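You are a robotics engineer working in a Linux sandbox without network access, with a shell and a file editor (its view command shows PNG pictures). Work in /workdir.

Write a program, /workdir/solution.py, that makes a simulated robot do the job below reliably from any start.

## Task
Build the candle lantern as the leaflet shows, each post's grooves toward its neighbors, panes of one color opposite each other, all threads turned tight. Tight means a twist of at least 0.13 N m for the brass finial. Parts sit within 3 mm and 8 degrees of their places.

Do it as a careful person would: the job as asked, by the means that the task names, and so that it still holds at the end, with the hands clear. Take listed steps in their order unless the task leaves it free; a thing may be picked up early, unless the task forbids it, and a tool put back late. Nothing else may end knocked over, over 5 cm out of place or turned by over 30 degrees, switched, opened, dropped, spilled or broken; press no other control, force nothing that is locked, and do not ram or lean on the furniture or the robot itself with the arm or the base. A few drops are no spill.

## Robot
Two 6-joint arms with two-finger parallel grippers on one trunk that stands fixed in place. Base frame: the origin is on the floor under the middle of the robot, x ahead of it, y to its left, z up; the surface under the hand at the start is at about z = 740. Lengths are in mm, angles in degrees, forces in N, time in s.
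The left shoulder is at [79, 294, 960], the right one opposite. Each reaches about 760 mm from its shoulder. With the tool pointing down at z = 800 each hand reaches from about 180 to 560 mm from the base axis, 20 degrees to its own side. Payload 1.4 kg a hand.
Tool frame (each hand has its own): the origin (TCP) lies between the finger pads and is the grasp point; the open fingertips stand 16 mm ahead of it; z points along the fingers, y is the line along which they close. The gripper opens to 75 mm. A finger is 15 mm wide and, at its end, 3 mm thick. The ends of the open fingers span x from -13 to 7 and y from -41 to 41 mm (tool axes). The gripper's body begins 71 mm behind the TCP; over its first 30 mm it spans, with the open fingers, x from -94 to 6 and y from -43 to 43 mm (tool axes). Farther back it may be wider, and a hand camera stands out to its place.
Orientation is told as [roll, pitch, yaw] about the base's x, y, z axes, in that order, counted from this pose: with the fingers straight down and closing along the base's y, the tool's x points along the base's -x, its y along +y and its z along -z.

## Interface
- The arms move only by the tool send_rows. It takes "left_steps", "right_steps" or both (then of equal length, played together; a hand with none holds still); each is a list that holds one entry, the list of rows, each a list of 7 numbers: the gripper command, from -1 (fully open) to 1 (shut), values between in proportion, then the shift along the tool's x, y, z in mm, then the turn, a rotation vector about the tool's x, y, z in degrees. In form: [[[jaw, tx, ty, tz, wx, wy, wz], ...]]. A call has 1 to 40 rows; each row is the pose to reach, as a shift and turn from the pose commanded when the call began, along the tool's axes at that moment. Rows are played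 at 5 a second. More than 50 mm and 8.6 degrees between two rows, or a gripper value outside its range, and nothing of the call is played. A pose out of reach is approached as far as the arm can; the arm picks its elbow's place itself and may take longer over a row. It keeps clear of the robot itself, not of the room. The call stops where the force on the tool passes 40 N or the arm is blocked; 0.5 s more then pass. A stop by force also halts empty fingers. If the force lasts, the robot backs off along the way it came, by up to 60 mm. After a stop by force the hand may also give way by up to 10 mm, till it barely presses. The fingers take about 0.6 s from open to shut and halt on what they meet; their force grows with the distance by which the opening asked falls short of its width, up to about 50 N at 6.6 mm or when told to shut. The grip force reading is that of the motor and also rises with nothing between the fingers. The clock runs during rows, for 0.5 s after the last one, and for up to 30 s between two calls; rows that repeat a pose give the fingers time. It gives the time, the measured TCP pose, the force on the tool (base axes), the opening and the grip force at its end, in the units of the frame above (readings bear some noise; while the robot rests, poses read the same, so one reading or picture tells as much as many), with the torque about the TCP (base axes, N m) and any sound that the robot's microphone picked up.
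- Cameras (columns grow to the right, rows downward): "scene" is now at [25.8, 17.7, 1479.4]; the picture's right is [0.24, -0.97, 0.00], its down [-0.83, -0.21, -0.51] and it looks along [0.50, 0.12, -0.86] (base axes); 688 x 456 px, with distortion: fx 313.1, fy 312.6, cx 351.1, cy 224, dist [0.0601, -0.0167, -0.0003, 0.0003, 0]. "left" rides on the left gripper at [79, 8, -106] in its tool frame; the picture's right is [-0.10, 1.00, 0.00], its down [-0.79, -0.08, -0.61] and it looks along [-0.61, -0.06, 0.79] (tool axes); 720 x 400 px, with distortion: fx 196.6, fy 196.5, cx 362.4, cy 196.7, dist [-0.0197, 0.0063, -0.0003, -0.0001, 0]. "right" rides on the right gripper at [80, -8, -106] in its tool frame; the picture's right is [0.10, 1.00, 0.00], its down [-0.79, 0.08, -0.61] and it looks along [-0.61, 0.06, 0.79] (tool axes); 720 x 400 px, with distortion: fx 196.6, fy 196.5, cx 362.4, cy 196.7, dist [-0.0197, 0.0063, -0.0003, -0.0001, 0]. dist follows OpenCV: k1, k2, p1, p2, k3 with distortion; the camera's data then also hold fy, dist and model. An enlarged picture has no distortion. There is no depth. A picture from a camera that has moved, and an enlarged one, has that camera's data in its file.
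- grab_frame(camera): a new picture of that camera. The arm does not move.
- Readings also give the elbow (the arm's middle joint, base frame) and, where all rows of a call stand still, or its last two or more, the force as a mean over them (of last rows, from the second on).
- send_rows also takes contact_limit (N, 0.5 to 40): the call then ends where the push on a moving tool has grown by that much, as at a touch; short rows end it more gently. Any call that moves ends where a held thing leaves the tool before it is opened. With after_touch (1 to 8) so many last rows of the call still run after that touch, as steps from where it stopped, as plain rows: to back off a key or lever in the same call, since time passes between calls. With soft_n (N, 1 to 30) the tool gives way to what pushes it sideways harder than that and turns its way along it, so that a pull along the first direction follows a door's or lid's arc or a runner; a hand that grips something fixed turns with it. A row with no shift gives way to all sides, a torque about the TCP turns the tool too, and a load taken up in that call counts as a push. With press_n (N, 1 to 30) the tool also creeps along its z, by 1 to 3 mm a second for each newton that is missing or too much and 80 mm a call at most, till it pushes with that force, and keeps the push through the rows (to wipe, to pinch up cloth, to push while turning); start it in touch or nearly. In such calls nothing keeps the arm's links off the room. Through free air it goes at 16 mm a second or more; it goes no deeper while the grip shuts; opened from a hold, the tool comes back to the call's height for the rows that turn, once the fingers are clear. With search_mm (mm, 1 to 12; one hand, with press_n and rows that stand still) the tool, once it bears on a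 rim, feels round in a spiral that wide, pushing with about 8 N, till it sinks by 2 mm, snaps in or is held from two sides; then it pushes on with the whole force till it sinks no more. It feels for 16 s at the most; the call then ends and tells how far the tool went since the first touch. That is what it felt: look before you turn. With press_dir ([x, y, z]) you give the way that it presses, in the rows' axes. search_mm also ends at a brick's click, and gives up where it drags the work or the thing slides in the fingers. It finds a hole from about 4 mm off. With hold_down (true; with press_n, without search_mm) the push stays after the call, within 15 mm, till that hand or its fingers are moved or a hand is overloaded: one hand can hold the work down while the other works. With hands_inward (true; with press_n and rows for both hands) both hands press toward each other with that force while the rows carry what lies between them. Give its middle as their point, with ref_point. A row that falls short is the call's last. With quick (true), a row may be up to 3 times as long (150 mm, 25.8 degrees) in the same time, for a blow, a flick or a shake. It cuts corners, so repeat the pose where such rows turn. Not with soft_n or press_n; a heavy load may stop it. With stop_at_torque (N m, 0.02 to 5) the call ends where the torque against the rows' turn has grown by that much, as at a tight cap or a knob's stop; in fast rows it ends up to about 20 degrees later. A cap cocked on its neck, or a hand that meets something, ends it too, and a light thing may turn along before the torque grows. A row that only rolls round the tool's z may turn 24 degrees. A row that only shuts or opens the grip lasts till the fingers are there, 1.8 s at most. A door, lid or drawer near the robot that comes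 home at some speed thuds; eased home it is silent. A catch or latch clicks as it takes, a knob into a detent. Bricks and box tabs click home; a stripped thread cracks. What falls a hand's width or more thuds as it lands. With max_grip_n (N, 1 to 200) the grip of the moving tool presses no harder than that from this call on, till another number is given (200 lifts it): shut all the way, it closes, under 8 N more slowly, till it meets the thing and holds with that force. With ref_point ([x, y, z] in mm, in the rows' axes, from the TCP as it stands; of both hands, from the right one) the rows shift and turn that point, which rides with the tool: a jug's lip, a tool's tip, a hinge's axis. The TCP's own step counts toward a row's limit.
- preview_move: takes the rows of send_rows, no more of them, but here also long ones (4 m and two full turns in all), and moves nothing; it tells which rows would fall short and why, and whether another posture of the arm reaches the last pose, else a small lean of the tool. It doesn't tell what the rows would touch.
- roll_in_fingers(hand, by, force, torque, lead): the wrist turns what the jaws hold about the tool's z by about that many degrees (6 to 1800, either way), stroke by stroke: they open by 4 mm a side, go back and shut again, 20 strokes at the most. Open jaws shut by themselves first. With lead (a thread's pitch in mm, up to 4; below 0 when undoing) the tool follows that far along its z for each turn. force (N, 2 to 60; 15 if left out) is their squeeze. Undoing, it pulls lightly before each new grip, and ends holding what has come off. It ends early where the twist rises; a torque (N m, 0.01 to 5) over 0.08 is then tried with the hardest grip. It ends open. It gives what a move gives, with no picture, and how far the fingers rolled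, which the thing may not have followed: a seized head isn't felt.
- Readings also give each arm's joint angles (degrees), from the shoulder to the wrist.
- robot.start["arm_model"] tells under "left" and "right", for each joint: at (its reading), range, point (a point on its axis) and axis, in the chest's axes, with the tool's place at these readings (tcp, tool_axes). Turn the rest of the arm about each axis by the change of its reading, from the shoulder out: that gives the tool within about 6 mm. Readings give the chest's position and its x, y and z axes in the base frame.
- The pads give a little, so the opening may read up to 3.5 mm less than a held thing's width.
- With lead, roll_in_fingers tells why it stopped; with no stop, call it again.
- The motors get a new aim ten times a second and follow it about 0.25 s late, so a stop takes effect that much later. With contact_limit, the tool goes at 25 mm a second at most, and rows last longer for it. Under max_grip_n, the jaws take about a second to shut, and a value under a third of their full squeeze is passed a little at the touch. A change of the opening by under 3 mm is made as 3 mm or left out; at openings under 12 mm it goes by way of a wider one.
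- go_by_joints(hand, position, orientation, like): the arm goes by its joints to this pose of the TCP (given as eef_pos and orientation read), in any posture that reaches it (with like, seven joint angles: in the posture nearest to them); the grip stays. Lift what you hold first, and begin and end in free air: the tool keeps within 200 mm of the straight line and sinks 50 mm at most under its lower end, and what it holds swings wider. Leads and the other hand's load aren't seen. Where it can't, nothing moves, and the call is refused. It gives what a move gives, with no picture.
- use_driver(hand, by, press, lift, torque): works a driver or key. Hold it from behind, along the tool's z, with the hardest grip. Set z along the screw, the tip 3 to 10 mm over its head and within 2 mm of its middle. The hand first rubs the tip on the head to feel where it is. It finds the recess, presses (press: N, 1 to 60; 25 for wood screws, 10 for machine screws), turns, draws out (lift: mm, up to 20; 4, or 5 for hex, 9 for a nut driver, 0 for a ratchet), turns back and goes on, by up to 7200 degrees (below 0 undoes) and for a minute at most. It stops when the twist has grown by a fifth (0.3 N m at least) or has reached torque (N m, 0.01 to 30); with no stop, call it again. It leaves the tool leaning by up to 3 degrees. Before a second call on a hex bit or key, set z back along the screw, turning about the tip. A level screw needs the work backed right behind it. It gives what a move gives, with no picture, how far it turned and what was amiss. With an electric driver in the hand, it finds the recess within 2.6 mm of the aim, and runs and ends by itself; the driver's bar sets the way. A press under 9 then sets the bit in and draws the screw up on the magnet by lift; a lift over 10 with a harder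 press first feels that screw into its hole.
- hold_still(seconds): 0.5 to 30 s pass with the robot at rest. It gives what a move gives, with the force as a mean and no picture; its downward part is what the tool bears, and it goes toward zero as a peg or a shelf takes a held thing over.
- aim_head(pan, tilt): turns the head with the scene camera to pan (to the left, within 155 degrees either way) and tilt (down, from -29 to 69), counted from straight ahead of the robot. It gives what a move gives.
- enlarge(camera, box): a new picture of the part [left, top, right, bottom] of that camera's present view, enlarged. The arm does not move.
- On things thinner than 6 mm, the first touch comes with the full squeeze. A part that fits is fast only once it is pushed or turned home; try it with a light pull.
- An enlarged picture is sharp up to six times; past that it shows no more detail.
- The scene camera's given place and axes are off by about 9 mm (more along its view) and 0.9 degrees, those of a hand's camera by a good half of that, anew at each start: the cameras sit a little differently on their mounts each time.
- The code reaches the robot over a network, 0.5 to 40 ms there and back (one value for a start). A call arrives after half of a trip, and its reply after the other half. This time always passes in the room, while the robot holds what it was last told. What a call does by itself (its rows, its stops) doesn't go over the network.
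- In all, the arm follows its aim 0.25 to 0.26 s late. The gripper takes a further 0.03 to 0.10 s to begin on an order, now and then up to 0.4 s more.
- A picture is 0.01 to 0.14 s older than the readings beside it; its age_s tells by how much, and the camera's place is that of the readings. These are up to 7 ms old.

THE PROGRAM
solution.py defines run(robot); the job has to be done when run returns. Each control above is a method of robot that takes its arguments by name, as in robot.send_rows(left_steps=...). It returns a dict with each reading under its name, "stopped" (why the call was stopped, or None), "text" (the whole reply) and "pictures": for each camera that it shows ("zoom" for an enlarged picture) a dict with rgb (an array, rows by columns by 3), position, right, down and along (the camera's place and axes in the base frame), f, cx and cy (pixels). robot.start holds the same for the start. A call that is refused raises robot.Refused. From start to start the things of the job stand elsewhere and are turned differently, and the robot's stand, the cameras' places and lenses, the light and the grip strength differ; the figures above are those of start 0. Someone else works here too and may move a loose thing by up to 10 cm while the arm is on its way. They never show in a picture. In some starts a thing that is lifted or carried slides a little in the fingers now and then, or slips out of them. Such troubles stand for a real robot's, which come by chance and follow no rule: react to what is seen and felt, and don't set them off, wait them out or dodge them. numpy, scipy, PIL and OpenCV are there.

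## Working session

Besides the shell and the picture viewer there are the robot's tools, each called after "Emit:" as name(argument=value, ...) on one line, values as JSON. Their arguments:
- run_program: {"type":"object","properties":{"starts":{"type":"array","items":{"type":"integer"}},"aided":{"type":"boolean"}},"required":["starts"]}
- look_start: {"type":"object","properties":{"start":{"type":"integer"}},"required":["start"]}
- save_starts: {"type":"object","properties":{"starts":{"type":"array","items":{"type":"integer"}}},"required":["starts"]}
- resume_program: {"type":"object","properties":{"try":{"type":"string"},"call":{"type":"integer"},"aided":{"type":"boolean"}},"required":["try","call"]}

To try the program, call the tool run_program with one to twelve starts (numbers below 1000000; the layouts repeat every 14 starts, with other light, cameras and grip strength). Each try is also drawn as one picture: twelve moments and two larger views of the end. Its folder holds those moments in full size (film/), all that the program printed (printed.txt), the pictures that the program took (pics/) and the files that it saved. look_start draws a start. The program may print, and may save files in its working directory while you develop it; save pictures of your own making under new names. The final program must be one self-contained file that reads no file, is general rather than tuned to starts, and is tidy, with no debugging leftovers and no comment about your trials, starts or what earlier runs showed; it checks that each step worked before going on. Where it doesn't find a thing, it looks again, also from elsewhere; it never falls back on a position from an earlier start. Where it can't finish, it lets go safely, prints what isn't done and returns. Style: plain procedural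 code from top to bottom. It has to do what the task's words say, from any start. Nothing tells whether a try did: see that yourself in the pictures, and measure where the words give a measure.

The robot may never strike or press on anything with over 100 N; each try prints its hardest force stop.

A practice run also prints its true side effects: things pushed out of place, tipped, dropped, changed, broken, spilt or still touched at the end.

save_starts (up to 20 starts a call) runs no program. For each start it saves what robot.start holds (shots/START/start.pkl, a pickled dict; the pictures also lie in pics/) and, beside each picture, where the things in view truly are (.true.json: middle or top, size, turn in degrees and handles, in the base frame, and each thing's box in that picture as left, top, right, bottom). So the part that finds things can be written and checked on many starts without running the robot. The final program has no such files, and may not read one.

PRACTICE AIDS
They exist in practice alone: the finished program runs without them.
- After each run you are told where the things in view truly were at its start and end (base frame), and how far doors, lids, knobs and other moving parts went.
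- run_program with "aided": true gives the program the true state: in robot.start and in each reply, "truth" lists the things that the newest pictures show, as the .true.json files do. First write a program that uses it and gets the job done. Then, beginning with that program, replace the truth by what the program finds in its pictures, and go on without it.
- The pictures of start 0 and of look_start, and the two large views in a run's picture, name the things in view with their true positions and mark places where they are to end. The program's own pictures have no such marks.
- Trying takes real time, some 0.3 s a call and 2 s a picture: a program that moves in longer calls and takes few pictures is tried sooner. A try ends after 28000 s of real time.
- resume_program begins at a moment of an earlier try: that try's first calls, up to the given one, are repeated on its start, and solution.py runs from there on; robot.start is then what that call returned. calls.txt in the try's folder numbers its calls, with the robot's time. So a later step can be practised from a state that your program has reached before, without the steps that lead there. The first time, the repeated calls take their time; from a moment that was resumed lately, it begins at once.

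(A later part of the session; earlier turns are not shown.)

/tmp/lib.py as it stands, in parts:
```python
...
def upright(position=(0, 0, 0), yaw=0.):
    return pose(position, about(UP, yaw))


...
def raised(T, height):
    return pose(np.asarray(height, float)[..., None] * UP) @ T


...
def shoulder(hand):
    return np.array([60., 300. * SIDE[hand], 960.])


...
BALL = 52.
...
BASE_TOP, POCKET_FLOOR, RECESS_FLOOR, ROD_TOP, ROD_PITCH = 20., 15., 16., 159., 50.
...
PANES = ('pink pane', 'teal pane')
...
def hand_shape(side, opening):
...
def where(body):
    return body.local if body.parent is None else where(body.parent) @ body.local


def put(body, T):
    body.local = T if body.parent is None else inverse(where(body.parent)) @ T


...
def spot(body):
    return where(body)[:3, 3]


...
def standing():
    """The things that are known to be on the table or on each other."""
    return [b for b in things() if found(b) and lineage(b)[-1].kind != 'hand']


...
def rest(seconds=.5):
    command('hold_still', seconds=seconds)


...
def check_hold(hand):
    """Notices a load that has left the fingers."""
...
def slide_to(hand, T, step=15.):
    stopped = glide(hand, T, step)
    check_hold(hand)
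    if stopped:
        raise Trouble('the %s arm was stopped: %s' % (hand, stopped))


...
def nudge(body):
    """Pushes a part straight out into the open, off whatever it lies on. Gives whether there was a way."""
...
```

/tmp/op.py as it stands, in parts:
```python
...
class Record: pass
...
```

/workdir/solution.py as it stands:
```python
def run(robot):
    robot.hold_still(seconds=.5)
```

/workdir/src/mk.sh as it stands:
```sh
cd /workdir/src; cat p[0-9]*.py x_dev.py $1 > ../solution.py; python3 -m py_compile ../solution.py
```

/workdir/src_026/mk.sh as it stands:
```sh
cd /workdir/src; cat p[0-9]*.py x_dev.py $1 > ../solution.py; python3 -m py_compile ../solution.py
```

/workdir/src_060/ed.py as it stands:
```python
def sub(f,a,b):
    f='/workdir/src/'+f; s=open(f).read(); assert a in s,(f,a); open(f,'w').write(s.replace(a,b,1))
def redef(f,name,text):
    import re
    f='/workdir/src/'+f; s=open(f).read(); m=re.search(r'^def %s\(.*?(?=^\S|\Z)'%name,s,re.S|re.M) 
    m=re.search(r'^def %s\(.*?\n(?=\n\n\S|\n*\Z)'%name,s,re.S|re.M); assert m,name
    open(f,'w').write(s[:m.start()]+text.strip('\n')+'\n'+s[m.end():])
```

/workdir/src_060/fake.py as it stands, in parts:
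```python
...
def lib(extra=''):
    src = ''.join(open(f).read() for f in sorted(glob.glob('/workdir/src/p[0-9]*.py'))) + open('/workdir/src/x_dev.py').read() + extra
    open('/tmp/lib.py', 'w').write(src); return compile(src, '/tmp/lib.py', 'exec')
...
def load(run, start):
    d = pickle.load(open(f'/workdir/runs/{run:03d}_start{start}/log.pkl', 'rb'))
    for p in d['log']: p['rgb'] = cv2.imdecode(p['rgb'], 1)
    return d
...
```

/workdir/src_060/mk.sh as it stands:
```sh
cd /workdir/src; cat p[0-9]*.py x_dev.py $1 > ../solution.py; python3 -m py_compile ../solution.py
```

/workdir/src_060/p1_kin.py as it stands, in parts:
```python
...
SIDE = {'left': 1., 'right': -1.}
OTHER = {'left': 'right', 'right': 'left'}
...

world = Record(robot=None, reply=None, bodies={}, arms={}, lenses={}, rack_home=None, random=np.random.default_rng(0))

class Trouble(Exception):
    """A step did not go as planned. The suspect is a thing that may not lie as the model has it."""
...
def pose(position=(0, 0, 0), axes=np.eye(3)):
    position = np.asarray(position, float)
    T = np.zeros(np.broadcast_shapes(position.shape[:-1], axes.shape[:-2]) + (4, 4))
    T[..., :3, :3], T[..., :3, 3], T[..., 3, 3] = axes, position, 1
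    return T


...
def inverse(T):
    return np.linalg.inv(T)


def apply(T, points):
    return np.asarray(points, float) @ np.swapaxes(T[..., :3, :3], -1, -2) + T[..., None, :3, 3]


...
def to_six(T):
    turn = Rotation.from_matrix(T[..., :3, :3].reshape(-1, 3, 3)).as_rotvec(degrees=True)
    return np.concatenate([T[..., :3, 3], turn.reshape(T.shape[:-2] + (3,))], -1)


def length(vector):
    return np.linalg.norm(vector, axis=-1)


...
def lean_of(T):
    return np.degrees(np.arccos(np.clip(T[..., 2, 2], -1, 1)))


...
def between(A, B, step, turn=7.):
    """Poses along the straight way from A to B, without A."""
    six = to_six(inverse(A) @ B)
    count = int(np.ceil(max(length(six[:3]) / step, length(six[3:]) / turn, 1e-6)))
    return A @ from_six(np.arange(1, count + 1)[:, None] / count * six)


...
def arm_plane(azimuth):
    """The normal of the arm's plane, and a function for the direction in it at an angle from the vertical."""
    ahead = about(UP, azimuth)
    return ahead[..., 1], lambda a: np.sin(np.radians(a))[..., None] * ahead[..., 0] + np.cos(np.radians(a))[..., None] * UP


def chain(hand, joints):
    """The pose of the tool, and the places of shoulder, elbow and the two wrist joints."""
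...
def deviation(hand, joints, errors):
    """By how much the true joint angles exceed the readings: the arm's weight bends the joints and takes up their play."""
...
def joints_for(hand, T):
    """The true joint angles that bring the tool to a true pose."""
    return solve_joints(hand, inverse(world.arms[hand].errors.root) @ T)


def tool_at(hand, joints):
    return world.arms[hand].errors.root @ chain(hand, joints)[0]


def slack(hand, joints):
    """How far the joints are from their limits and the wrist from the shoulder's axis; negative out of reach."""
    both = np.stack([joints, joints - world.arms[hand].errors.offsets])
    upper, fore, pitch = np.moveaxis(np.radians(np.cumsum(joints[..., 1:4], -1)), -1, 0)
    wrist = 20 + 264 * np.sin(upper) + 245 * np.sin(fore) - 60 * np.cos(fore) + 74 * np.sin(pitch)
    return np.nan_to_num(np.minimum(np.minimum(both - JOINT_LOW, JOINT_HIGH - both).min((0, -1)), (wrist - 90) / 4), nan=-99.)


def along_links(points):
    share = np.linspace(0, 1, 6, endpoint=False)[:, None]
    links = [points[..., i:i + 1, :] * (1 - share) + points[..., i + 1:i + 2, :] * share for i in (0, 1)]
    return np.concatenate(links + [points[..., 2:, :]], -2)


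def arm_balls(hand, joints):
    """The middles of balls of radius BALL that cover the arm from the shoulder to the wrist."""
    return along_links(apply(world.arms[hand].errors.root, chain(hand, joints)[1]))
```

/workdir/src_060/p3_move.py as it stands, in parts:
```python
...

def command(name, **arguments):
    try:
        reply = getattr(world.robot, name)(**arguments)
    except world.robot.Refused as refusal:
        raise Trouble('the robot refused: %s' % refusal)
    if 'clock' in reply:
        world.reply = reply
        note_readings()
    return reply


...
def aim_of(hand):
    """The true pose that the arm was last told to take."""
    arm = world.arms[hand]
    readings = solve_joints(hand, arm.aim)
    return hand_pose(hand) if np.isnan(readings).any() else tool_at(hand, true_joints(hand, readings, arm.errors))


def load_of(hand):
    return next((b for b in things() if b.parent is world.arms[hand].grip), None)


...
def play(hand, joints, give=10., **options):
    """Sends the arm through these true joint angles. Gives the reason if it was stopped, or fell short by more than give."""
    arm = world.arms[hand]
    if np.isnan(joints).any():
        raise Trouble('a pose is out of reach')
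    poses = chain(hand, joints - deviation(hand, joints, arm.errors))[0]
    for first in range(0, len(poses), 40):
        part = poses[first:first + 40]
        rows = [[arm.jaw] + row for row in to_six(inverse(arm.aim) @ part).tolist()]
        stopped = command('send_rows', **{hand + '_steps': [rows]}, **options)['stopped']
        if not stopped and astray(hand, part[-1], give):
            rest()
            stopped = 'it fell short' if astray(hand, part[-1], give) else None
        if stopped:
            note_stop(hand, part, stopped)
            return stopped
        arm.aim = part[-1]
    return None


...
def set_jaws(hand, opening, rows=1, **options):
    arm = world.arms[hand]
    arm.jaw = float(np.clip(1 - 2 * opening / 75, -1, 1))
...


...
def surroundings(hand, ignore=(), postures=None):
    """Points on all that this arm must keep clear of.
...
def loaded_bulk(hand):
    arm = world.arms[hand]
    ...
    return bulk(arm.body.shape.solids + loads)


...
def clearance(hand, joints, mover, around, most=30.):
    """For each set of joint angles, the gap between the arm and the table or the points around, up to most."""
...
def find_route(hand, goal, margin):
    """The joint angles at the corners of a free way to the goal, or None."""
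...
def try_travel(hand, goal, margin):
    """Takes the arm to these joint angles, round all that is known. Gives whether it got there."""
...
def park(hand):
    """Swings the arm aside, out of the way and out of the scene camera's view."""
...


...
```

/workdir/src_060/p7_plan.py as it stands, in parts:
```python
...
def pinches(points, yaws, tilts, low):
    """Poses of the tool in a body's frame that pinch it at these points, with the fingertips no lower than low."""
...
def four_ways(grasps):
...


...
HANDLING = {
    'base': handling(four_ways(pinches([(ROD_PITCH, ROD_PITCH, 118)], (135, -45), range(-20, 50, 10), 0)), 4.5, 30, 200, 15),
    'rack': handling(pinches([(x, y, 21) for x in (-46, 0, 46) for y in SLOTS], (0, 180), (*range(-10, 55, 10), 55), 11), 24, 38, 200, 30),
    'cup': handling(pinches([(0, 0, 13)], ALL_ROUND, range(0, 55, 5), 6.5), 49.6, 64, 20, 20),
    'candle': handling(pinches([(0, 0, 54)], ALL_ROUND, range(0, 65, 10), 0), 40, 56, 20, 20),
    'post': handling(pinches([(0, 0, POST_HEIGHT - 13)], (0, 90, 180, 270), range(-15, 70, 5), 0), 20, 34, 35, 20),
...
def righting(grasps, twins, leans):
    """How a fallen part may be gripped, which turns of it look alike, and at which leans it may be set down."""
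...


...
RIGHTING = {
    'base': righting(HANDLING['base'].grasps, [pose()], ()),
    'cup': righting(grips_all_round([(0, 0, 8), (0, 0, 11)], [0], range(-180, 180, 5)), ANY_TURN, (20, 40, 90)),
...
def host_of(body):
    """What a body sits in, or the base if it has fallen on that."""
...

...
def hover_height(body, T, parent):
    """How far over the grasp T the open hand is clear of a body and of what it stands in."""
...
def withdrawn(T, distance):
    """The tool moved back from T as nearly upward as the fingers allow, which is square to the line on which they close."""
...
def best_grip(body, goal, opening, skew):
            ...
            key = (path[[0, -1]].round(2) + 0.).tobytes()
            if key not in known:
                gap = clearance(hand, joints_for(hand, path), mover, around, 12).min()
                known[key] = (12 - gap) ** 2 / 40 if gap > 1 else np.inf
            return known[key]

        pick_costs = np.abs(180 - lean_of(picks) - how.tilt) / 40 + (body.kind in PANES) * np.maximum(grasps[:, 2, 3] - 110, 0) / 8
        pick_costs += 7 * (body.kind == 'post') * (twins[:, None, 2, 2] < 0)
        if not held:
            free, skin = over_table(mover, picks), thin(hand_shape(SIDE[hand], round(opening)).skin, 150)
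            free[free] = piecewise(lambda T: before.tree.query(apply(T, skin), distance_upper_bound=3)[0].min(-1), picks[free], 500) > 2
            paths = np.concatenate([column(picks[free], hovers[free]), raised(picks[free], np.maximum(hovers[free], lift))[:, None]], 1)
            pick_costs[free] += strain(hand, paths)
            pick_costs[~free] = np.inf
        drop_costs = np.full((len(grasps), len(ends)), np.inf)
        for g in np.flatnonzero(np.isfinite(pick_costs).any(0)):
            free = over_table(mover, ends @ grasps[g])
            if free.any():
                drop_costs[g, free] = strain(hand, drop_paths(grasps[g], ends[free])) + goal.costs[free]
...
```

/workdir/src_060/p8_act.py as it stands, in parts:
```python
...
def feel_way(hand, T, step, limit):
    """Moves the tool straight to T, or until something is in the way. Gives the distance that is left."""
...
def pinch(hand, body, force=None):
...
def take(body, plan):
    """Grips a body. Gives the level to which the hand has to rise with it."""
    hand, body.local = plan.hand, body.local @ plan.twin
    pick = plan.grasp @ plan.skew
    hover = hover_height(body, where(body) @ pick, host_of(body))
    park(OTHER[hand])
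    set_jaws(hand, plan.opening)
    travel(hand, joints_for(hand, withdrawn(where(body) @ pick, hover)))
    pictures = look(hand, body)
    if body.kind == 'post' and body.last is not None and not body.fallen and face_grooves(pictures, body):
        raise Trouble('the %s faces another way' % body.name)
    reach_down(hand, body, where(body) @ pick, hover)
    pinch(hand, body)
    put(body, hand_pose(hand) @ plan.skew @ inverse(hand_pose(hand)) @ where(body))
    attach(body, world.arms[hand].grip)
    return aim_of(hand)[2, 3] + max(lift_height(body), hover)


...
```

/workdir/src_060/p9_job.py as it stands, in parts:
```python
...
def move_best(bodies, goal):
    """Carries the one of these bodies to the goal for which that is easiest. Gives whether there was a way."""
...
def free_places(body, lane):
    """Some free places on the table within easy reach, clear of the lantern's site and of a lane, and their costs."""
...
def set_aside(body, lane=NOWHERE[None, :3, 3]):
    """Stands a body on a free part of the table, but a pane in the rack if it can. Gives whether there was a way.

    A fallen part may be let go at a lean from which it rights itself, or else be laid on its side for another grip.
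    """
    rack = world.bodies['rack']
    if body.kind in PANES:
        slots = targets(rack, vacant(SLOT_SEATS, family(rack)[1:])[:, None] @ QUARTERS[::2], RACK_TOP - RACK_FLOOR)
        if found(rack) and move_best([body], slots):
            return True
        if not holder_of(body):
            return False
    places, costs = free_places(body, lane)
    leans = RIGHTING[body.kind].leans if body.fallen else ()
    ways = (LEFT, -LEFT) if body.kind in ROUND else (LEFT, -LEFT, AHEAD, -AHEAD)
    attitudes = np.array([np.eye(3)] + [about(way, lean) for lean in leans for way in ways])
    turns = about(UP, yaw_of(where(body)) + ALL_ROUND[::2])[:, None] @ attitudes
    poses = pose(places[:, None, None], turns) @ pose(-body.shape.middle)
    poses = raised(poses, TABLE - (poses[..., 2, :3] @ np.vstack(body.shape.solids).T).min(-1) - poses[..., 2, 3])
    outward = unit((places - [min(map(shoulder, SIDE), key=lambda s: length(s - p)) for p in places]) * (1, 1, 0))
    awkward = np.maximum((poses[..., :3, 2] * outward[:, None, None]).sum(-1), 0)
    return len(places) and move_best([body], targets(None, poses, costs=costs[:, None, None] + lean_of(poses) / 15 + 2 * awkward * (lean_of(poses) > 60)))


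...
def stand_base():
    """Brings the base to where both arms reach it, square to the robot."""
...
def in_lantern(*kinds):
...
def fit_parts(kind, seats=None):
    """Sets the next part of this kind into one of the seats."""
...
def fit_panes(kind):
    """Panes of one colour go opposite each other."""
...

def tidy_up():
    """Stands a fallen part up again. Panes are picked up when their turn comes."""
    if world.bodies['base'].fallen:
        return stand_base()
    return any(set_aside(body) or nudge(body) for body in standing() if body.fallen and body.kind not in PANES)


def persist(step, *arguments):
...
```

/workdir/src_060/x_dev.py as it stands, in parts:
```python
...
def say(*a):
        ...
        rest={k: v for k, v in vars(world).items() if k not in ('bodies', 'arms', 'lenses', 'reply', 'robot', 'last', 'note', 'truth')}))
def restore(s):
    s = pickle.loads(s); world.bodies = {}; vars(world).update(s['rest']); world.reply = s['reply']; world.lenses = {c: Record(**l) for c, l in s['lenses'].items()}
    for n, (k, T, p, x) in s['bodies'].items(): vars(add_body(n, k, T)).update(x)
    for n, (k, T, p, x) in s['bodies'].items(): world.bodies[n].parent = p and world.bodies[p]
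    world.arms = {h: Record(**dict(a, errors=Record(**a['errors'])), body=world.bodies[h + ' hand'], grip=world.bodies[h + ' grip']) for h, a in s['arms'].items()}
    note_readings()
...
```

```bash
cd /workdir/src; cat > /tmp/e.py <<'E'
from ed import *
redef('p1_kin.py','arm_balls','''def arm_balls(hand, joints):
    """The middles of balls of radius BALL that cover the arm from the shoulder to the motor that stands out at the wrist."""
    points, (_, way) = chain(hand, joints)[1], arm_plane(-SIDE[hand] * joints[..., 0])
    motor = points[..., 3:, :] + 45 * way(joints[..., 1:4].sum(-1) - 90)[..., None, :]
    return apply(world.arms[hand].errors.root, np.concatenate([along_links(points), motor], -2))
''')
sub('p1_kin.py',"rack_home=None, random","rack_home=None, misgrips=[], random")
sub('p3_move.py','''    poses = chain(hand, joints - deviation(hand, joints, arm.errors))[0]
    for first''','''    poses = chain(hand, joints - deviation(hand, joints, arm.errors))[0]
    poses = np.concatenate([between(arm.aim, poses[0], 49, 8.4), poses[1:]])
    if load_of(hand) and load_of(hand).kind == 'base':
        give += BASE_SAG
    for first''')
sub('p3_move.py','''moving

def command''','''moving

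BASE_SAG = 12.


def command''')
redef('p3_move.py','travel','''def open_over(hand, T):
    """The nearest pose over T in which the hand is in the open, as far as it can be drawn back straight."""
    poses = withdrawn(T, np.arange(0, 160, 8.))
    joints = joints_for(hand, poses)
    joints = joints[:1 + np.append(slack(hand, joints[1:]) < 2, True).argmax()]
    gaps = clearance(hand, joints, loaded_bulk(hand), surroundings(hand), 14)
    return poses[gaps[:np.append(gaps < min(gaps[0], 1) - 1, True).argmax()].argmax()]


def travel(hand, goal):
    """Takes the arm to these joint angles. Out of a tight place, and into one, it feels its way."""
    if try_travel(hand, goal, 22) or try_travel(hand, goal, 12):
        return
    T = tool_at(hand, goal)
    if (np.isnan(goal).any() or feel_way(hand, open_over(hand, aim_of(hand)), 5, 6) > 5
            or not try_travel(hand, joints_for(hand, open_over(hand, T)), 12) or feel_way(hand, T, 5, 6) > 5):
        raise Trouble('no free way for the %s arm' % hand)
''')
sub('p7_plan.py','''        if not held:
            free, skin''','''        if not held:
            pick_costs += sum(2.5 * (length(to_six(inverse(T) @ picks)) < 25) for other, T in world.misgrips if other == hand)
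            free, skin''')
sub('p8_act.py','''    park(OTHER[hand])
    set_jaws(hand, plan.opening)
''','''    world.misgrips.append((hand, where(body) @ pick))
    park(OTHER[hand])
    set_jaws(hand, plan.opening)
''')
sub('p8_act.py','''    pinch(hand, body)
    put(body''','''    pinch(hand, body)
    world.misgrips.pop()
    put(body''')
sub('p8_act.py','''    """Grips a body. Gives the level to which the hand has to rise with it."""''','''    """Grips a body. Gives the level to which the hand has to rise with it. A grip that fails is noted, to be shunned."""''')
sub('p7_plan.py',"""    'base': righting(HANDLING['base'].grasps, [pose()], ()),""","""    'base': righting(four_ways(pinches([(ROD_PITCH, ROD_PITCH, z) for z in (118, 145)], (135, -45), range(-70, 80, 10), 0)), [pose()], ()),""")
sub('p9_job.py','''    places, costs = free_places(body, lane)
''','''    places, costs = free_places(body, lane)
    if not len(places):
        return False
''')
sub('p9_job.py',"return len(places) and move_best([body]","return move_best([body]")
redef('p9_job.py','tidy_up','''def tidy_up():
    """Stands a fallen part up again. Panes are picked up when their turn comes, and so is the frame if it is next."""
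    if world.bodies['base'].fallen:
        return stand_base()
    later = PANES + ('frame',) * (len(in_lantern(*PANES)) == 4)
    return any(set_aside(body) or nudge(body) for body in standing() if body.fallen and body.kind not in later)
''')
E
python3 - < /tmp/e.py; sed -i 's/def restore(s):/def restore(s):\n    world.misgrips = []/' x_dev.py; grep -n "^PANES\|^ROUND" p*.py; cat > /tmp/t6.py <<'E'
from fake import *
exec(lib())
import time
plans=[]
def carry(body, goal, plan): plans.append((body,plan)); print('   carry',body.name,plan.hand,'cost %.1f'%plan.cost,'tilt %.0f'%(180-lean_of(plan.grasp)), to_six(plan.target))
def route(body,plan):
    hand=plan.hand; body.local=body.local@plan.twin; pick=plan.grasp@plan.skew
    hover=hover_height(body, where(body)@pick, host_of(body)); T=withdrawn(where(body)@pick,hover)
    world.arms[hand].body.shape=hand_shape(SIDE[hand],round(plan.opening))
    O=open_over(hand,T); print('   direct',find_route(hand,joints_for(hand,T),12) is not None,'open by',length(O[:3,3]-T[:3,3]).round(), find_route(hand,joints_for(hand,O),12) is not None)
    world.misgrips.append((hand, where(body)@pick))
def st(run,start,call):
    d=pickle.load(open(f'/workdir/runs/{run:03d}_start{start}/log.pkl','rb')); k=min(c for c in d['states'] if c>=call); restore(d['states'][k]); print(start,k)
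st(61,144,252)
for _ in range(3): set_aside(world.bodies['cup']); route(*plans[-1])
st(61,150,775)
for _ in range(3): fit_panes('teal pane'); route(*plans[-1])
st(61,147,237); print(tidy_up()); route(*plans[-1])
st(61,148,926); print(tidy_up()); fit_parts('frame'); route(*plans[-1])
E
OMP_NUM_THREADS=1 python3 - < /tmp/t6.py
```

```text
p2_shapes.py:10:PANES = ('pink pane', 'teal pane')
p2_shapes.py:11:ROUND = ('cup', 'candle', 'finial')
144 252
   carry cup right cost 4.0 tilt 35 [ 300.  -188.   740.     0.     0.   -75.4]
   direct False open by 0.0 False
   carry cup right cost 6.5 tilt 35 [ 300.  -188.   740.     0.     0.   -75.4]
   direct False open by 0.0 False
   carry cup right cost 9.0 tilt 35 [ 300.  -188.   740.     0.     0.   -75.4]
   direct False open by 0.0 False
150 775
   carry pane 3 left cost 3.1 tilt 60 [  0.  50.  20.   0.   0. 180.]
   direct False open by 48.0 True
   carry pane 3 left cost 5.6 tilt 60 [  0.  50.  20.   0.   0. 180.]
   direct False open by 48.0 True
   carry pane 3 left cost 8.1 tilt 60 [  0.  50.  20.   0.   0. 180.]
   direct False open by 48.0 True
147 237
   carry base left cost 0.6 tilt 70 [330. -30. 740.   0.   0.  90.]
True
   direct True open by 0.0 True
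148 926
False
   carry frame right cost 0.6 tilt 20 [  0.   0. 139.  -0.  -0. -90.]
   direct True open by 0.0 True
```

```bash
cd /workdir/src; cat > /tmp/t7.py <<'E'
exec(open('/tmp/t6.py').read().split("st(61,144")[0])
st(61,144,252); cup=world.bodies['cup']; set_aside(cup); body,plan=plans[-1]; hand=plan.hand
pick=plan.grasp; hover=hover_height(body, where(body)@pick, None); T=withdrawn(where(body)@pick,hover)
world.arms[hand].body.shape=hand_shape(SIDE[hand],round(plan.opening))
J=joints_for(hand,withdrawn(T,np.arange(0,160,8.))); print(slack(hand,J)); print(clearance(hand,J,loaded_bulk(hand),surroundings(hand),14)); print(T, plan.opening, [ (b.name,spot(b).round()) for b in standing() if b.parent is None and length(spot(b)-spot(cup))<200])
E
OMP_NUM_THREADS=1 python3 - < /tmp/t7.py
```

```text
144 252
   carry cup right cost 4.0 tilt 35 [ 300.  -188.   740.     0.     0.   -75.4]
[47.7 46.4 45.1 43.7 42.3 40.9 39.4 38.  36.5 34.9 33.4 31.8 30.2 28.6 26.9 25.2 23.5 21.7 19.9 18. ]
[ 1.4  0.7  0.7 -0.  -0.3 -0.4  2.1  2.1  3.5  7.7 12.  14.  14.  14.  14.  14.  14.  14.  14.  14. ]
[[  0.2  -1.   -0.1 394.8]
 [ -0.8  -0.3   0.6   4.2]
 [ -0.6   0.   -0.8 789.8]
 [  0.    0.    0.    1. ]] 64 [('holder', array([469., -25., 740.])), ('base', array([298.,  -7., 740.])), ('cup', array([393.,  11., 740.])), ('finial 1', array([427., 121., 740.])), ('finial 3', array([ 470., -169.,  740.]))]
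```

```bash
cd /workdir/src; cat > /tmp/e.py <<'E'
from ed import *
sub('p3_move.py',"gaps < min(gaps[0], 1) - 1, True)","gaps < min(gaps[0], 0) - 3, True)")
sub('p7_plan.py','''            pick_costs += sum(2.5 * (length(to_six(inverse(T) @ picks)) < 25) for other, T in world.misgrips if other == hand)
''','''            failures = sum(length(to_six(inverse(T) @ picks)) < 25 for other, T in world.misgrips if other == hand)
            pick_costs += np.where(failures > 2 and body.parent is None, np.inf, 2.5 * failures)
'''.replace("failures > 2 and body.parent is None","(failures > 2) & (body.parent is None)"))
E
python3 - < /tmp/e.py; OMP_NUM_THREADS=1 python3 - < /tmp/t6.py | head -8; cat t_n.py | head -40; (OMP_NUM_THREADS=1 python3 t_n.py 0 1 2 3 4 5 6 > /tmp/n1.txt 2>&1 &  OMP_NUM_THREADS=1 python3 t_n.py 7 8 9 10 11 12 13 > /tmp/n2.txt 2>&1; wait); cut -c1-220 /tmp/n1.txt /tmp/n2.txt | head -40
```

```text
144 252
   carry cup right cost 4.0 tilt 35 [ 300.  -188.   740.     0.     0.   -75.4]
   direct False open by 88.0 True
   carry cup right cost 6.5 tilt 35 [ 300.  -188.   740.     0.     0.   -75.4]
   direct False open by 88.0 True
   carry cup right cost 9.0 tilt 35 [ 300.  -188.   740.     0.     0.   -75.4]
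   direct False open by 88.0 True
150 775
# dry run of the planning on all layouts with a kinematic robot and perfect sight
from fake import *
exec(lib()); command=_command
draw_out=lambda h,s:slide_to(h,raised(aim_of(h),40)); settle=lambda h:None; look=lambda h,s:None; face_grooves=lambda p,b:0; rest=lambda s=.5:None; resurvey=lambda s=None:None
_sj=set_jaws
def set_jaws(h,o,rows=1,**k):
    _sj(h,o,rows,**k)
    if o==0: world.robot.grip=HANDLING[world.next.kind].width; world.robot.r[h+'_grip_width']=world.robot.grip; world.reply=world.robot.r; note_readings()
_carry=carry
def carry(body,goal,plan):
    world.next=body; g=plan.grasp; world.o+=' %s:%s%d/%.0f%s'%(body.kind[:2],plan.hand[0],np.degrees(np.arccos(-g[2,2]+1e-9*np.sign(g[2,2]))),plan.cost,'*' if goal.direct else '' if goal.parent else '^'); _carry(body,goal,plan); body.local=plan.target
_watch=watch
def watch(h,p,a,q=None,ignore=()):
    _watch(h,p,a,q,ignore); v=spot(world.bodies[h])-p.mean(0); world.o+='(%d %.1f)'%(length(v),abs(a@v)/length(v))
def regroup(s): raise SystemError
def screw_down(f):
    p=plan_strokes(f); world.o+=' %s%d'%(p.hand[0],p.angle); f.tight=True
import resource
_fp=fit_panes
def fit_panes(kind):
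    n=len(in_lantern(*PANES)); pickle.dump(state(),open('/workdir/cases/L%d_%d.st'%(S,n),'wb')); return _fp(kind)
STEPS[4]=('',fit_panes,'pink pane'); STEPS[5]=('',fit_panes,'teal pane')
for S in map(int,sys.argv[1:]):
    R=Fake(S,globals()); begin(R); t=time.time(); from_truth(R.start['truth']); world.o=''
    world.table=ConvexHull(rectangle(350,600,560,50) if S!=8 else np.array([(285,-35),(700,380),(1000,0),(400,-700),(150,-500)])).equations
    if S==8: world.table=pickle.loads(pickle.load(open('/tmp/s36.pkl','rb')))['rest']['table']
    for n in ('frame','cup','candle'):
        if n not in world.bodies: add_body(n,n,upright((420,-380,740)))
    try:
        for h in SIDE: park(h)
        world.rack_home=None; world.site=choose_site()
        for _,step,*a in STEPS: persist(step,*a)
    except SystemError as e: world.o+=' FAIL '
    print('L%d'%S,world.site[:2],'%ds'%(time.time()-t),'sim %d'%R.r['clock'],'%dMB'%(resource.getrusage(0).ru_maxrss//1024),world.o,flush=True)
L0 [330.   0.] 31s sim 620 163MB  fr:r10/4^ ba:l20/0^ cu:l25/3(304 0.8) ca:l30/1(320 0.8) po:r30/1(259 0.8) po:l35/1(246 1.0) po:l45/1(216 0.8) po:r35/4(276 0.9) po:r20/1* pi:l25/0(286 0.7) pi:l35/1(249 0.8) te:l30/1(269
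L1 [310.   0.] 29s sim 629 187MB  fr:r10/4^ ba:l20/0^ cu:l25/2(260 0.6) ca:l30/1(285 0.9) po:r25/1(253 0.8) po:r30/1(238 0.5) po:l35/1(233 0.8) po:l40/4(271 1.0) po:r20/1* pi:l25/0(264 0.8) pi:l30/2(259 0.9) te:l30/2(266
L2 [300. -30.] 37s sim 648 187MB  fi:r15/4^ ba:l20/0^ cu:r25/2(329 0.7) ca:l40/5(264 0.8) po:r25/1(274 0.8) po:l30/1(264 0.7) po:l55/2(223 0.8) po:r35/4(267 0.8) po:r20/1* pi:l25/0(279 0.7) pi:l30/1(279 0.9) te:l30/1(267
L3 [330.  10.] 35s sim 680 187MB  fr:r10/4^ fi:l15/4^ ba:l20/0^ cu:l25/2(298 0.9) ca:r30/1(257 0.9) po:r25/1(294 0.7) po:l35/1(253 1.0) po:r55/2(226 0.8) po:r35/4(281 0.9) po:r20/1* pi:l25/0(272 0.8) pi:l35/3(345 0.9) ra
L4 [300.   0.] 37s sim 666 187MB  fr:r10/4^ ba:l20/0^ cu:l25/3(270 0.8) ca:l30/1(315 0.9) po:r25/1(247 0.7) po:r25/1(248 0.7) po:l35/1(286 0.8) po:r30/4(266 1.0) po:l20/1* pi:l25/0(249 0.7) pi:l35/1(342 0.8) te:l35/1(304
L5 [300. -30.] 39s sim 630 187MB  fr:r10/4^ ba:l20/0^ cu:l25/3(268 0.4) ca:l30/1(287 0.9) po:r25/1(274 0.8) po:r25/1(262 0.9) po:r35/1(249 1.0) po:l40/4(201 0.7) po:r20/1* pi:l25/0(339 0.6) pi:l30/1(279 0.9) te:l30/1(316
L6 [330.   0.] 35s sim 625 187MB  fr:r10/4^ ba:l10/0^ cu:l25/2(281 0.5) ca:l30/1(282 0.9) po:r25/1(271 0.5) po:l35/1(265 1.0) po:r40/1(246 1.0) po:r35/4(283 0.8) po:r20/1* pi:l25/0(272 0.7) pi:l35/1(247 0.8) te:l30/1(295
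L7 [330. -40.] 25s sim 599 159MB  fr:r10/5^ ba:l20/0^ cu:l25/2(328 0.7) ca:l30/1(267 0.8) po:r30/1(270 0.7) po:r35/1(281 1.0) po:r45/1(261 0.8) po:r40/4(285 0.8) po:r20/1* pi:l25/0(303 0.6) pi:l35/1(282 0.9) te:l30/1(271
L8 [390. -20.] 34s sim 647 173MB  fi:l15/3^ ba:l20/0^ cu:l25/2(319 0.8) ca:l30/1(328 0.9) po:r30/1(244 0.9) po:r35/1(265 0.7) po:r40/1(250 1.0) po:r30/4(286 1.0) po:r20/1* pi:l60/4(214 0.9) ra:l55/5* pi:l40/1(258 1.0) te
L9 [330.   0.] 32s sim 663 206MB  fr:r10/4^ ba:l20/0^ cu:l25/3(282 0.9) ca:l30/1(284 0.9) po:r50/1(280 0.8) po:l50/1(258 0.8) po:r55/2(234 0.7) po:l60/5(228 0.9) po:r20/1* pi:l25/0(272 0.8) pi:l35/1(348 0.8) te:l30/1(295
L10 [330.   0.] 34s sim 671 212MB  fr:r10/4^ ba:l20/0^ cu:l30/3(307 0.6) ca:l30/1(296 0.9) po:l50/1(274 0.8) po:r50/1(213 0.7) po:r55/2(248 0.8) po:l55/5(267 0.9) po:r20/1* pi:l25/0(290 0.7) pi:l35/1(306 0.9) te:l25/1(27
L11 [330. -20.] 40s sim 645 212MB  fr:r10/5^ fi:r15/3^ ba:l20/0^ cu:l25/2(340 0.7) ca:l30/1(307 0.8) po:r30/1(256 0.7) po:r35/1(267 0.6) po:r40/1(277 1.0) po:r35/4(274 0.8) po:r20/1* pi:l25/0(321 0.9) pi:l35/1(273 0.9) t
L12 [300. -30.] 39s sim 655 212MB  fi:r15/4^ ba:l20/0^ cu:l25/3(268 0.5) ca:l30/1(331 0.9) po:r25/1(293 0.7) po:r25/1(288 0.8) po:l35/1(277 0.8) po:r25/4(279 0.9) po:r20/1* pi:l25/0(270 0.7) pi:l30/1(273 0.8) te:l30/1(26
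L13 [330.   0.] 38s sim 684 212MB  cu:l20/2^ fi:l15/4^ ba:r20/0^ cu:l25/2(267 0.5) ca:l30/2(292 0.8) po:r25/1(263 0.8) po:r40/1(285 1.0) po:r35/4(254 0.8) po:r20/1* po:r40/4(261 1.0) po:l20/1* pi:l25/0(295 0.8) pi:l35/1(
```

```bash
cd /workdir/src; grep -c FAIL /tmp/n1.txt /tmp/n2.txt; cat > e_height.py <<'E'
# practice: drop cup and candle once from a set height, then finish both steps
HEIGHTS = Record(left={})
_take = take
def take(body, plan):
    r = _take(body, plan); H = HEIGHTS.left.pop(body.kind, None); hand = plan.hand
    if H and world.arms[hand].goal.parent is not None:
        slide_to(hand, raised(aim_of(hand), 60), 6)
        places, costs = free_places(body, NOWHERE[None, :3, 3]); k = np.argsort(costs + length(places - shoulder(hand)) / 100)[0]
        T = pose(places[k] + H * UP - spot(body)) @ aim_of(hand)
        for yaw in (0, 20, -20, 40, -40):
            U = pose(places[k]) @ upright(yaw=yaw) @ pose(-places[k]) @ T
            if slack(hand, joints_for(hand, U)) > 3 and try_travel(hand, joints_for(hand, U), 15): break
        say('DROP', body.name, spot(body)); print('DROP', body.name, round(spot(body)[2] - TABLE)); set_jaws(hand, 75, 3); set_jaws(hand, 0, 1); rest(); check_hold(hand)
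    elif H: HEIGHTS.left[body.kind] = H
    return r
_begin = begin
def begin(robot):
    _begin(robot); del STEPS[3:]
    k = sum(1 for f in ('a', 'b', 'c', 'd') if not claim(f))
def claim(f): return True
_begin2 = begin
def begin(robot):
    _begin2(robot)
    for k in range(9):
        try: os.mkdir('/tmp/claim_%d' % k); break
        except OSError: pass
    HEIGHTS.left = dict(cup=(110, 135, 160, 185)[k % 4], candle=(185, 160, 135, 110)[k % 4]); print('heights', HEIGHTS.left)
E
rm -rf /tmp/claim_*; sh mk.sh e_height.py
```

```text
/tmp/n1.txt:0
/tmp/n2.txt:0
```

Emit:
run_program(starts=[153,154,155,156])

```text
start 153: the program ran to its end; ended at 564 s after 388 calls; force stops 0; side effects: none; picture: runs/065_start153/film.png
truly, at the start (base frame, mm): lantern base middle [511.0, -9.0, 820.0], turned 14.0 degrees; grooved post middle [538.0, -160.0, 814.0], turned -87.0 degrees; grooved post middle [541.0, -210.0, 814.0], turned -87.0 degrees; grooved post middle [543.0, -260.0, 814.0], turned -87.0 degrees; grooved post middle [545.0, -310.0, 814.0], turned -87.0 degrees; candle cup middle [328.0, 93.0, 749.0], turned 105.0 degrees; pillar candle middle [633.0, 135.0, 774.0], turned -76.0 degrees; pink pane middle [352.0, 291.0, 808.0], turned -95.0 degrees; teal pane middle [442.0, 283.0, 808.0], turned -95.0 degrees; pink pane middle [402.0, 287.0, 808.0], turned -95.0 degrees; teal pane middle [492.0, 279.0, 808.0], turned -95.0 degrees; top frame middle [379.0, -190.0, 745.0], turned -95.0 degrees; brass finial middle [359.0, -35.0, 752.0], turned -170.0 degrees; brass finial middle [441.0, -414.0, 752.0], turned -19.0 degrees; brass finial middle [496.0, -437.0, 752.0], turned 78.0 degrees; brass finial middle [337.0, -335.0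, 752.0], turned 4.0 degrees
truly, at the end (base frame, mm): lantern base middle [334.0, 10.0, 820.0], turned 0.0 degrees; grooved post middle [538.0, -160.0, 814.0], turned -87.0 degrees; grooved post middle [541.0, -210.0, 814.0], turned -87.0 degrees; grooved post middle [543.0, -260.0, 814.0], turned -87.0 degrees; grooved post middle [545.0, -310.0, 814.0], turned -87.0 degrees; candle cup middle [334.0, 10.0, 765.0], turned 149.0 degrees; pillar candle middle [335.0, 11.0, 794.0], turned 76.0 degrees; pink pane middle [352.0, 291.0, 808.0], turned -95.0 degrees; teal pane middle [442.0, 283.0, 808.0], turned -95.0 degrees; pink pane middle [402.0, 287.0, 808.0], turned -95.0 degrees; teal pane middle [492.0, 279.0, 808.0], turned -95.0 degrees; top frame middle [379.0, -190.0, 745.0], turned -95.0 degrees; brass finial middle [442.0, 137.0, 752.0], turned -80.0 degrees; brass finial middle [441.0, -414.0, 752.0], turned -19.0 degrees; brass finial middle [496.0, -437.0, 752.0], turned 78.0 degrees; brass finial middle [337.0, -335.0, 752.0], turned 4.0 degrees
heights {'cup': 110, 'candle': 185}
Trying again: the cup is not where it was
DROP cup 110
Trying again: the cup slipped out of the fingers
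DROP candle 183
Trying again: the candle slipped out of the fingers

start 154: the program ran to its end; ended at 497 s after 357 calls; force stops 0; side effects: none; picture: runs/065_start154/film.png
truly, at the start (base frame, mm): lantern base middle [500.0, 213.0, 820.0], turned -87.0 degrees; grooved post middle [552.0, 37.0, 814.0], turned -85.0 degrees; grooved post middle [556.0, -13.0, 814.0], turned -85.0 degrees; grooved post middle [561.0, -62.0, 814.0], turned -85.0 degrees; grooved post middle [565.0, -112.0, 814.0], turned -85.0 degrees; candle cup middle [603.0, 373.0, 749.0], turned -162.0 degrees; pillar candle middle [349.0, 234.0, 774.0], turned 71.0 degrees; pink pane middle [370.0, 373.0, 808.0], turned -53.0 degrees; teal pane middle [442.0, 427.0, 808.0], turned -53.0 degrees; pink pane middle [410.0, 403.0, 808.0], turned -53.0 degrees; teal pane middle [482.0, 456.0, 808.0], turned -53.0 degrees; top frame middle [356.0, -18.0, 745.0], turned -120.0 degrees; brass finial middle [415.0, -203.0, 752.0], turned -11.0 degrees; brass finial middle [615.0, 93.0, 752.0], turned 78.0 degrees; brass finial middle [497.0, -207.0, 752.0], turned 117.0 degrees; brass finial middle [669.0, -161.0, 752.0], turned -103.0 degrees
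truly, at the end (base frame, mm): lantern base middle [331.0, 4.0, 820.0], turned -90.0 degrees; grooved post middle [552.0, 37.0, 814.0], turned -85.0 degrees; grooved post middle [556.0, -13.0, 814.0], turned -85.0 degrees; grooved post middle [561.0, -62.0, 814.0], turned -85.0 degrees; grooved post middle [565.0, -112.0, 814.0], turned -85.0 degrees; candle cup middle [332.0, 3.0, 765.0], turned -158.0 degrees; pillar candle middle [331.0, 3.0, 794.0], turned 124.0 degrees; pink pane middle [370.0, 373.0, 808.0], turned -53.0 degrees; teal pane middle [442.0, 427.0, 808.0], turned -53.0 degrees; pink pane middle [410.0, 403.0, 808.0], turned -53.0 degrees; teal pane middle [482.0, 456.0, 808.0], turned -53.0 degrees; top frame middle [566.0, -337.0, 745.0], turned -66.0 degrees; brass finial middle [415.0, -203.0, 752.0], turned -11.0 degrees; brass finial middle [615.0, 93.0, 752.0], turned 78.0 degrees; brass finial middle [497.0, -207.0, 752.0], turned 117.0 degrees; brass finial middle [669.0, -161.0, 752.0], turned -103.0 degrees
heights {'cup': 135, 'candle': 160}
Trying again: the frame slipped out of the fingers
DROP cup 133
Trying again: the cup slipped out of the fingers
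DROP candle 159
Trying again: the candle slipped out of the fingers

start 155: the program ran to its end; ended at 537 s after 350 calls; force stops 0; side effects: none; picture: runs/065_start155/film.png
truly, at the start (base frame, mm): lantern base middle [401.0, 233.0, 820.0], turned -101.0 degrees; grooved post middle [513.0, 48.0, 814.0], turned -91.0 degrees; grooved post middle [513.0, -2.0, 814.0], turned -91.0 degrees; grooved post middle [512.0, -52.0, 814.0], turned -91.0 degrees; grooved post middle [512.0, -102.0, 814.0], turned -91.0 degrees; candle cup middle [355.0, 416.0, 749.0], turned 167.0 degrees; pillar candle middle [551.0, 306.0, 774.0], turned -147.0 degrees; pink pane middle [436.0, 419.0, 808.0], turned -77.0 degrees; teal pane middle [524.0, 440.0, 808.0], turned -77.0 degrees; pink pane middle [485.0, 430.0, 808.0], turned -77.0 degrees; teal pane middle [572.0, 451.0, 808.0], turned -77.0 degrees; top frame middle [297.0, 17.0, 745.0], turned 29.0 degrees; brass finial middle [580.0, -179.0, 752.0], turned -103.0 degrees; brass finial middle [219.0, 195.0, 752.0], turned -147.0 degrees; brass finial middle [548.0, 149.0, 752.0], turned 161.0 degrees; brass finial middle [365.0, -193.0, 752.0], turned -101.0 degrees
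truly, at the end (base frame, mm): lantern base middle [310.0, -6.0, 820.0], turned -179.0 degrees; grooved post middle [513.0, 48.0, 814.0], turned -91.0 degrees; grooved post middle [513.0, -2.0, 814.0], turned -91.0 degrees; grooved post middle [512.0, -52.0, 814.0], turned -91.0 degrees; grooved post middle [512.0, -102.0, 814.0], turned -91.0 degrees; candle cup middle [310.0, -6.0, 765.0], turned 172.0 degrees; pillar candle middle [311.0, -6.0, 794.0], turned -11.0 degrees; pink pane middle [436.0, 419.0, 808.0], turned -77.0 degrees; teal pane middle [524.0, 440.0, 808.0], turned -77.0 degrees; pink pane middle [485.0, 430.0, 808.0], turned -77.0 degrees; teal pane middle [572.0, 451.0, 808.0], turned -77.0 degrees; top frame middle [479.0, -272.0, 745.0], turned 29.0 degrees; brass finial middle [580.0, -179.0, 752.0], turned -103.0 degrees; brass finial middle [219.0, 195.0, 752.0], turned -147.0 degrees; brass finial middle [548.0, 149.0, 752.0], turned 161.0 degrees; brass finial middle [365.0, -193.0, 752.0], turned -101.0 degrees
heights {'cup': 160, 'candle': 135}
DROP cup 160
Trying again: the cup slipped out of the fingers
DROP candle 136
Trying again: the candle slipped out of the fingers

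start 156: the program ran to its end; ended at 483 s after 315 calls; force stops 0; side effects: none; picture: runs/065_start156/film.png
truly, at the start (base frame, mm): lantern base middle [549.0, 161.0, 820.0], turned 162.0 degrees; grooved post middle [492.0, -31.0, 814.0], turned -76.0 degrees; grooved post middle [504.0, -80.0, 814.0], turned -76.0 degrees; grooved post middle [516.0, -128.0, 814.0], turned -76.0 degrees; grooved post middle [529.0, -177.0, 814.0], turned -76.0 degrees; candle cup middle [402.0, 99.0, 749.0], turned -118.0 degrees; pillar candle middle [617.0, -24.0, 774.0], turned -141.0 degrees; pink pane middle [279.0, 323.0, 808.0], turned -86.0 degrees; teal pane middle [369.0, 330.0, 808.0], turned -86.0 degrees; pink pane middle [329.0, 327.0, 808.0], turned -86.0 degrees; teal pane middle [419.0, 333.0, 808.0], turned -86.0 degrees; top frame middle [378.0, -382.0, 745.0], turned -92.0 degrees; brass finial middle [528.0, -282.0, 752.0], turned 38.0 degrees; brass finial middle [356.0, -205.0, 752.0], turned -63.0 degrees; brass finial middle [368.0, 7.0, 752.0], turned -160.0 degrees; brass finial middle [670.0, -237.0, 752.0], turned -174.0 degrees
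truly, at the end (base frame, mm): lantern base middle [300.0, -46.0, 820.0], turned -180.0 degrees; grooved post middle [492.0, -31.0, 814.0], turned -76.0 degrees; grooved post middle [504.0, -80.0, 814.0], turned -76.0 degrees; grooved post middle [516.0, -128.0, 814.0], turned -76.0 degrees; grooved post middle [529.0, -177.0, 814.0], turned -76.0 degrees; candle cup middle [299.0, -47.0, 765.0], turned -37.0 degrees; pillar candle middle [300.0, -46.0, 794.0], turned -136.0 degrees; pink pane middle [279.0, 323.0, 808.0], turned -86.0 degrees; teal pane middle [369.0, 330.0, 808.0], turned -86.0 degrees; pink pane middle [329.0, 327.0, 808.0], turned -86.0 degrees; teal pane middle [419.0, 333.0, 808.0], turned -86.0 degrees; top frame middle [378.0, -382.0, 745.0], turned -92.0 degrees; brass finial middle [528.0, -282.0, 752.0], turned 38.0 degrees; brass finial middle [356.0, -205.0, 752.0], turned -63.0 degrees; brass finial middle [527.0, 338.0, 752.0], turned 169.0 degrees; brass finial middle [670.0, -237.0, 752.0], turned -174.0 degrees
heights {'cup': 185, 'candle': 110}
DROP cup 57
Trying again: the cup slipped out of the fingers
DROP candle 109
Trying again: the candle slipped out of the fingers
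```

```bash
cd /workdir/src; cat p[0-9]*.py > /tmp/final.py; python3 -m pyflakes /tmp/final.py 2>&1 | head; python3 - <<'E'
import ast,re,collections
s=open('/tmp/final.py').read(); t=ast.parse(s)
names=collections.Counter(n.id for n in ast.walk(t) if isinstance(n,ast.Name) and isinstance(n.ctx,ast.Load))
defs=[]
for n in t.body:
    if isinstance(n,(ast.FunctionDef,ast.ClassDef)): defs.append(n.name)
    elif isinstance(n,ast.Assign):
        for x in n.targets: defs+=[y.id for y in ast.walk(x) if isinstance(y,ast.Name)]
    elif isinstance(n,(ast.Import,ast.ImportFrom)): defs+=[a.asname or a.name for a in n.names]
print('unused',[d for d in defs if not names[d]]); print('dups',[d for d,c in collections.Counter(defs).items() if c>1])
for f in ast.walk(t):
    if isinstance(f,ast.FunctionDef):
        loads={n.id for n in ast.walk(f) if isinstance(n,ast.Name) and isinstance(n.ctx,ast.Load)}
        un=[a.arg for a in f.args.args if a.arg not in loads]+[n.id for n in ast.walk(f) if isinstance(n,ast.Name) and isinstance(n.ctx,ast.Store) and n.id not in loads and n.id!='_']
        if un: print(f.name,un)
attrs=collections.Counter(n.attr for n in ast.walk(t) if isinstance(n,ast.Attribute) and isinstance(n.ctx,ast.Load))
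print('unused fields',{k.arg for n in ast.walk(t) if isinstance(n,ast.Call) and getattr(n.func,'id','')=='Record' for k in n.keywords if not attrs[k.arg]})
L=s.splitlines(); print(len(L),'lines; >130:',sum(len(l)>130 for l in L),'>140:',sum(len(l)>140 for l in L), 'max',max(map(len,L)))
print([l for l in L if '#' in l and not l.startswith('# ---')][:20])
print('no docstring:',sum(1 for n in t.body if isinstance(n,ast.FunctionDef) and not ast.get_docstring(n)),'of',sum(isinstance(n,ast.FunctionDef) for n in t.body))
E
sed -n 1,60p p1_kin.py
```

```text
python3.13: No module named pyflakes
unused []
dups ['PANE_RIM']
unused fields {'rgb', 'weight'}
3079 lines; >130: 52 >140: 16 max 158
["# The usual size and the spread of an arm's errors, in the order of arm_errors.", '# Pictures that show too little can make a fit or a plan fail; that is met like any other trouble.', '# A shape has convex solids (for hiding, colour and clearance) and the edges that show in pictures.', "# The places of the parts in the lantern. A finial's is where it stands on its rod before it is turned.", '# A body lies at the pose "local" in its parent: on the table, in a holder, in the lantern or in a hand.', "# Colours beside the table's, as the logarithms of brightness, red over green and green over blue: mean and spread.", '# By how much a part may lean when it rests on something level.', '# How far a load may have slid in the fingers: across them, toward a finger and downward, and its turns about these ways.', '# Such a pane is too wide for the fingers. It is pushed to a side of the lantern and tipped up against that.', '# Points on the table are complex numbers here, and so are turns.']
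no docstring: 100 of 271
"""Builds the candle lantern.

The program keeps a small model of the table: each thing has a shape and a pose, and the poses are fitted to the
edges and colours in the pictures. Both arms are first calibrated against that model. Each part is then taken,
lined up with its place under the eyes of the hand cameras, set in by feel and checked.
Lengths are in mm, angles in degrees, forces in N. A pose is a 4 x 4 matrix.
"""
from contextlib import suppress
from functools import lru_cache
from types import SimpleNamespace as Record

import cv2
import numpy as np
from scipy.optimize import least_squares
from scipy.sparse.csgraph import dijkstra
from scipy.spatial import ConvexHull, cKDTree
from scipy.spatial.transform import Rotation

TABLE = 740.
PEDESTAL = np.array([162., 450., 862.])
SIDE = {'left': 1., 'right': -1.}
OTHER = {'left': 'right', 'right': 'left'}
JOINT_LOW = np.array([-148., -88., 25., -88., 2., -118.])
JOINT_HIGH = np.array([173., 118., 175., 88., 178., 118.])
# The usual size and the spread of an arm's errors, in the order of arm_errors.
ERROR_MEAN, ERROR_SPREAD = np.array([
    (0, 1), (.4, .7), (-.3, .9), (1, 2.5), (0, 2.2), (0, 2.5), (0, 15), (0, 10), (-1, 4), (0, .3), (-.95, .4), (0, .2),
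    (0, 3), (0, 5), (0, 7), (0, .5), (0, .4), (0, .4),
    (0, .01), (.04, .02), (.1, .1), (.23, .2), (.12, .2), (0, .01), (0, .01), (.02, .03), (0, .02), (.17, .12), (.24, .15), (0, .01)]).T
AHEAD, LEFT, UP = np.eye(3)
FINGERS_DOWN = np.diag([-1., 1., -1.])

world = Record(robot=None, reply=None, bodies={}, arms={}, lenses={}, rack_home=None, misgrips=[], random=np.random.default_rng(0))


class Trouble(Exception):
    """A step did not go as planned. The suspect is a thing that may not lie as the model has it."""

    def __init__(self, text, suspect=None):
        super().__init__(text)
        self.suspect = suspect


# Pictures that show too little can make a fit or a plan fail; that is met like any other trouble.
MISHAPS = (Trouble, ValueError, IndexError, RuntimeError, cv2.error)


# ---------------------------------------------------------------- poses

def rotation(vector):
    vector = np.asarray(vector, float)
    matrices = Rotation.from_rotvec(vector.reshape(-1, 3), degrees=True).as_matrix()
    return matrices.reshape(vector.shape[:-1] + (3, 3))


def about(axis, angle):
    return rotation(np.asarray(angle, float)[..., None] * axis)


def pose(position=(0, 0, 0), axes=np.eye(3)):
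```

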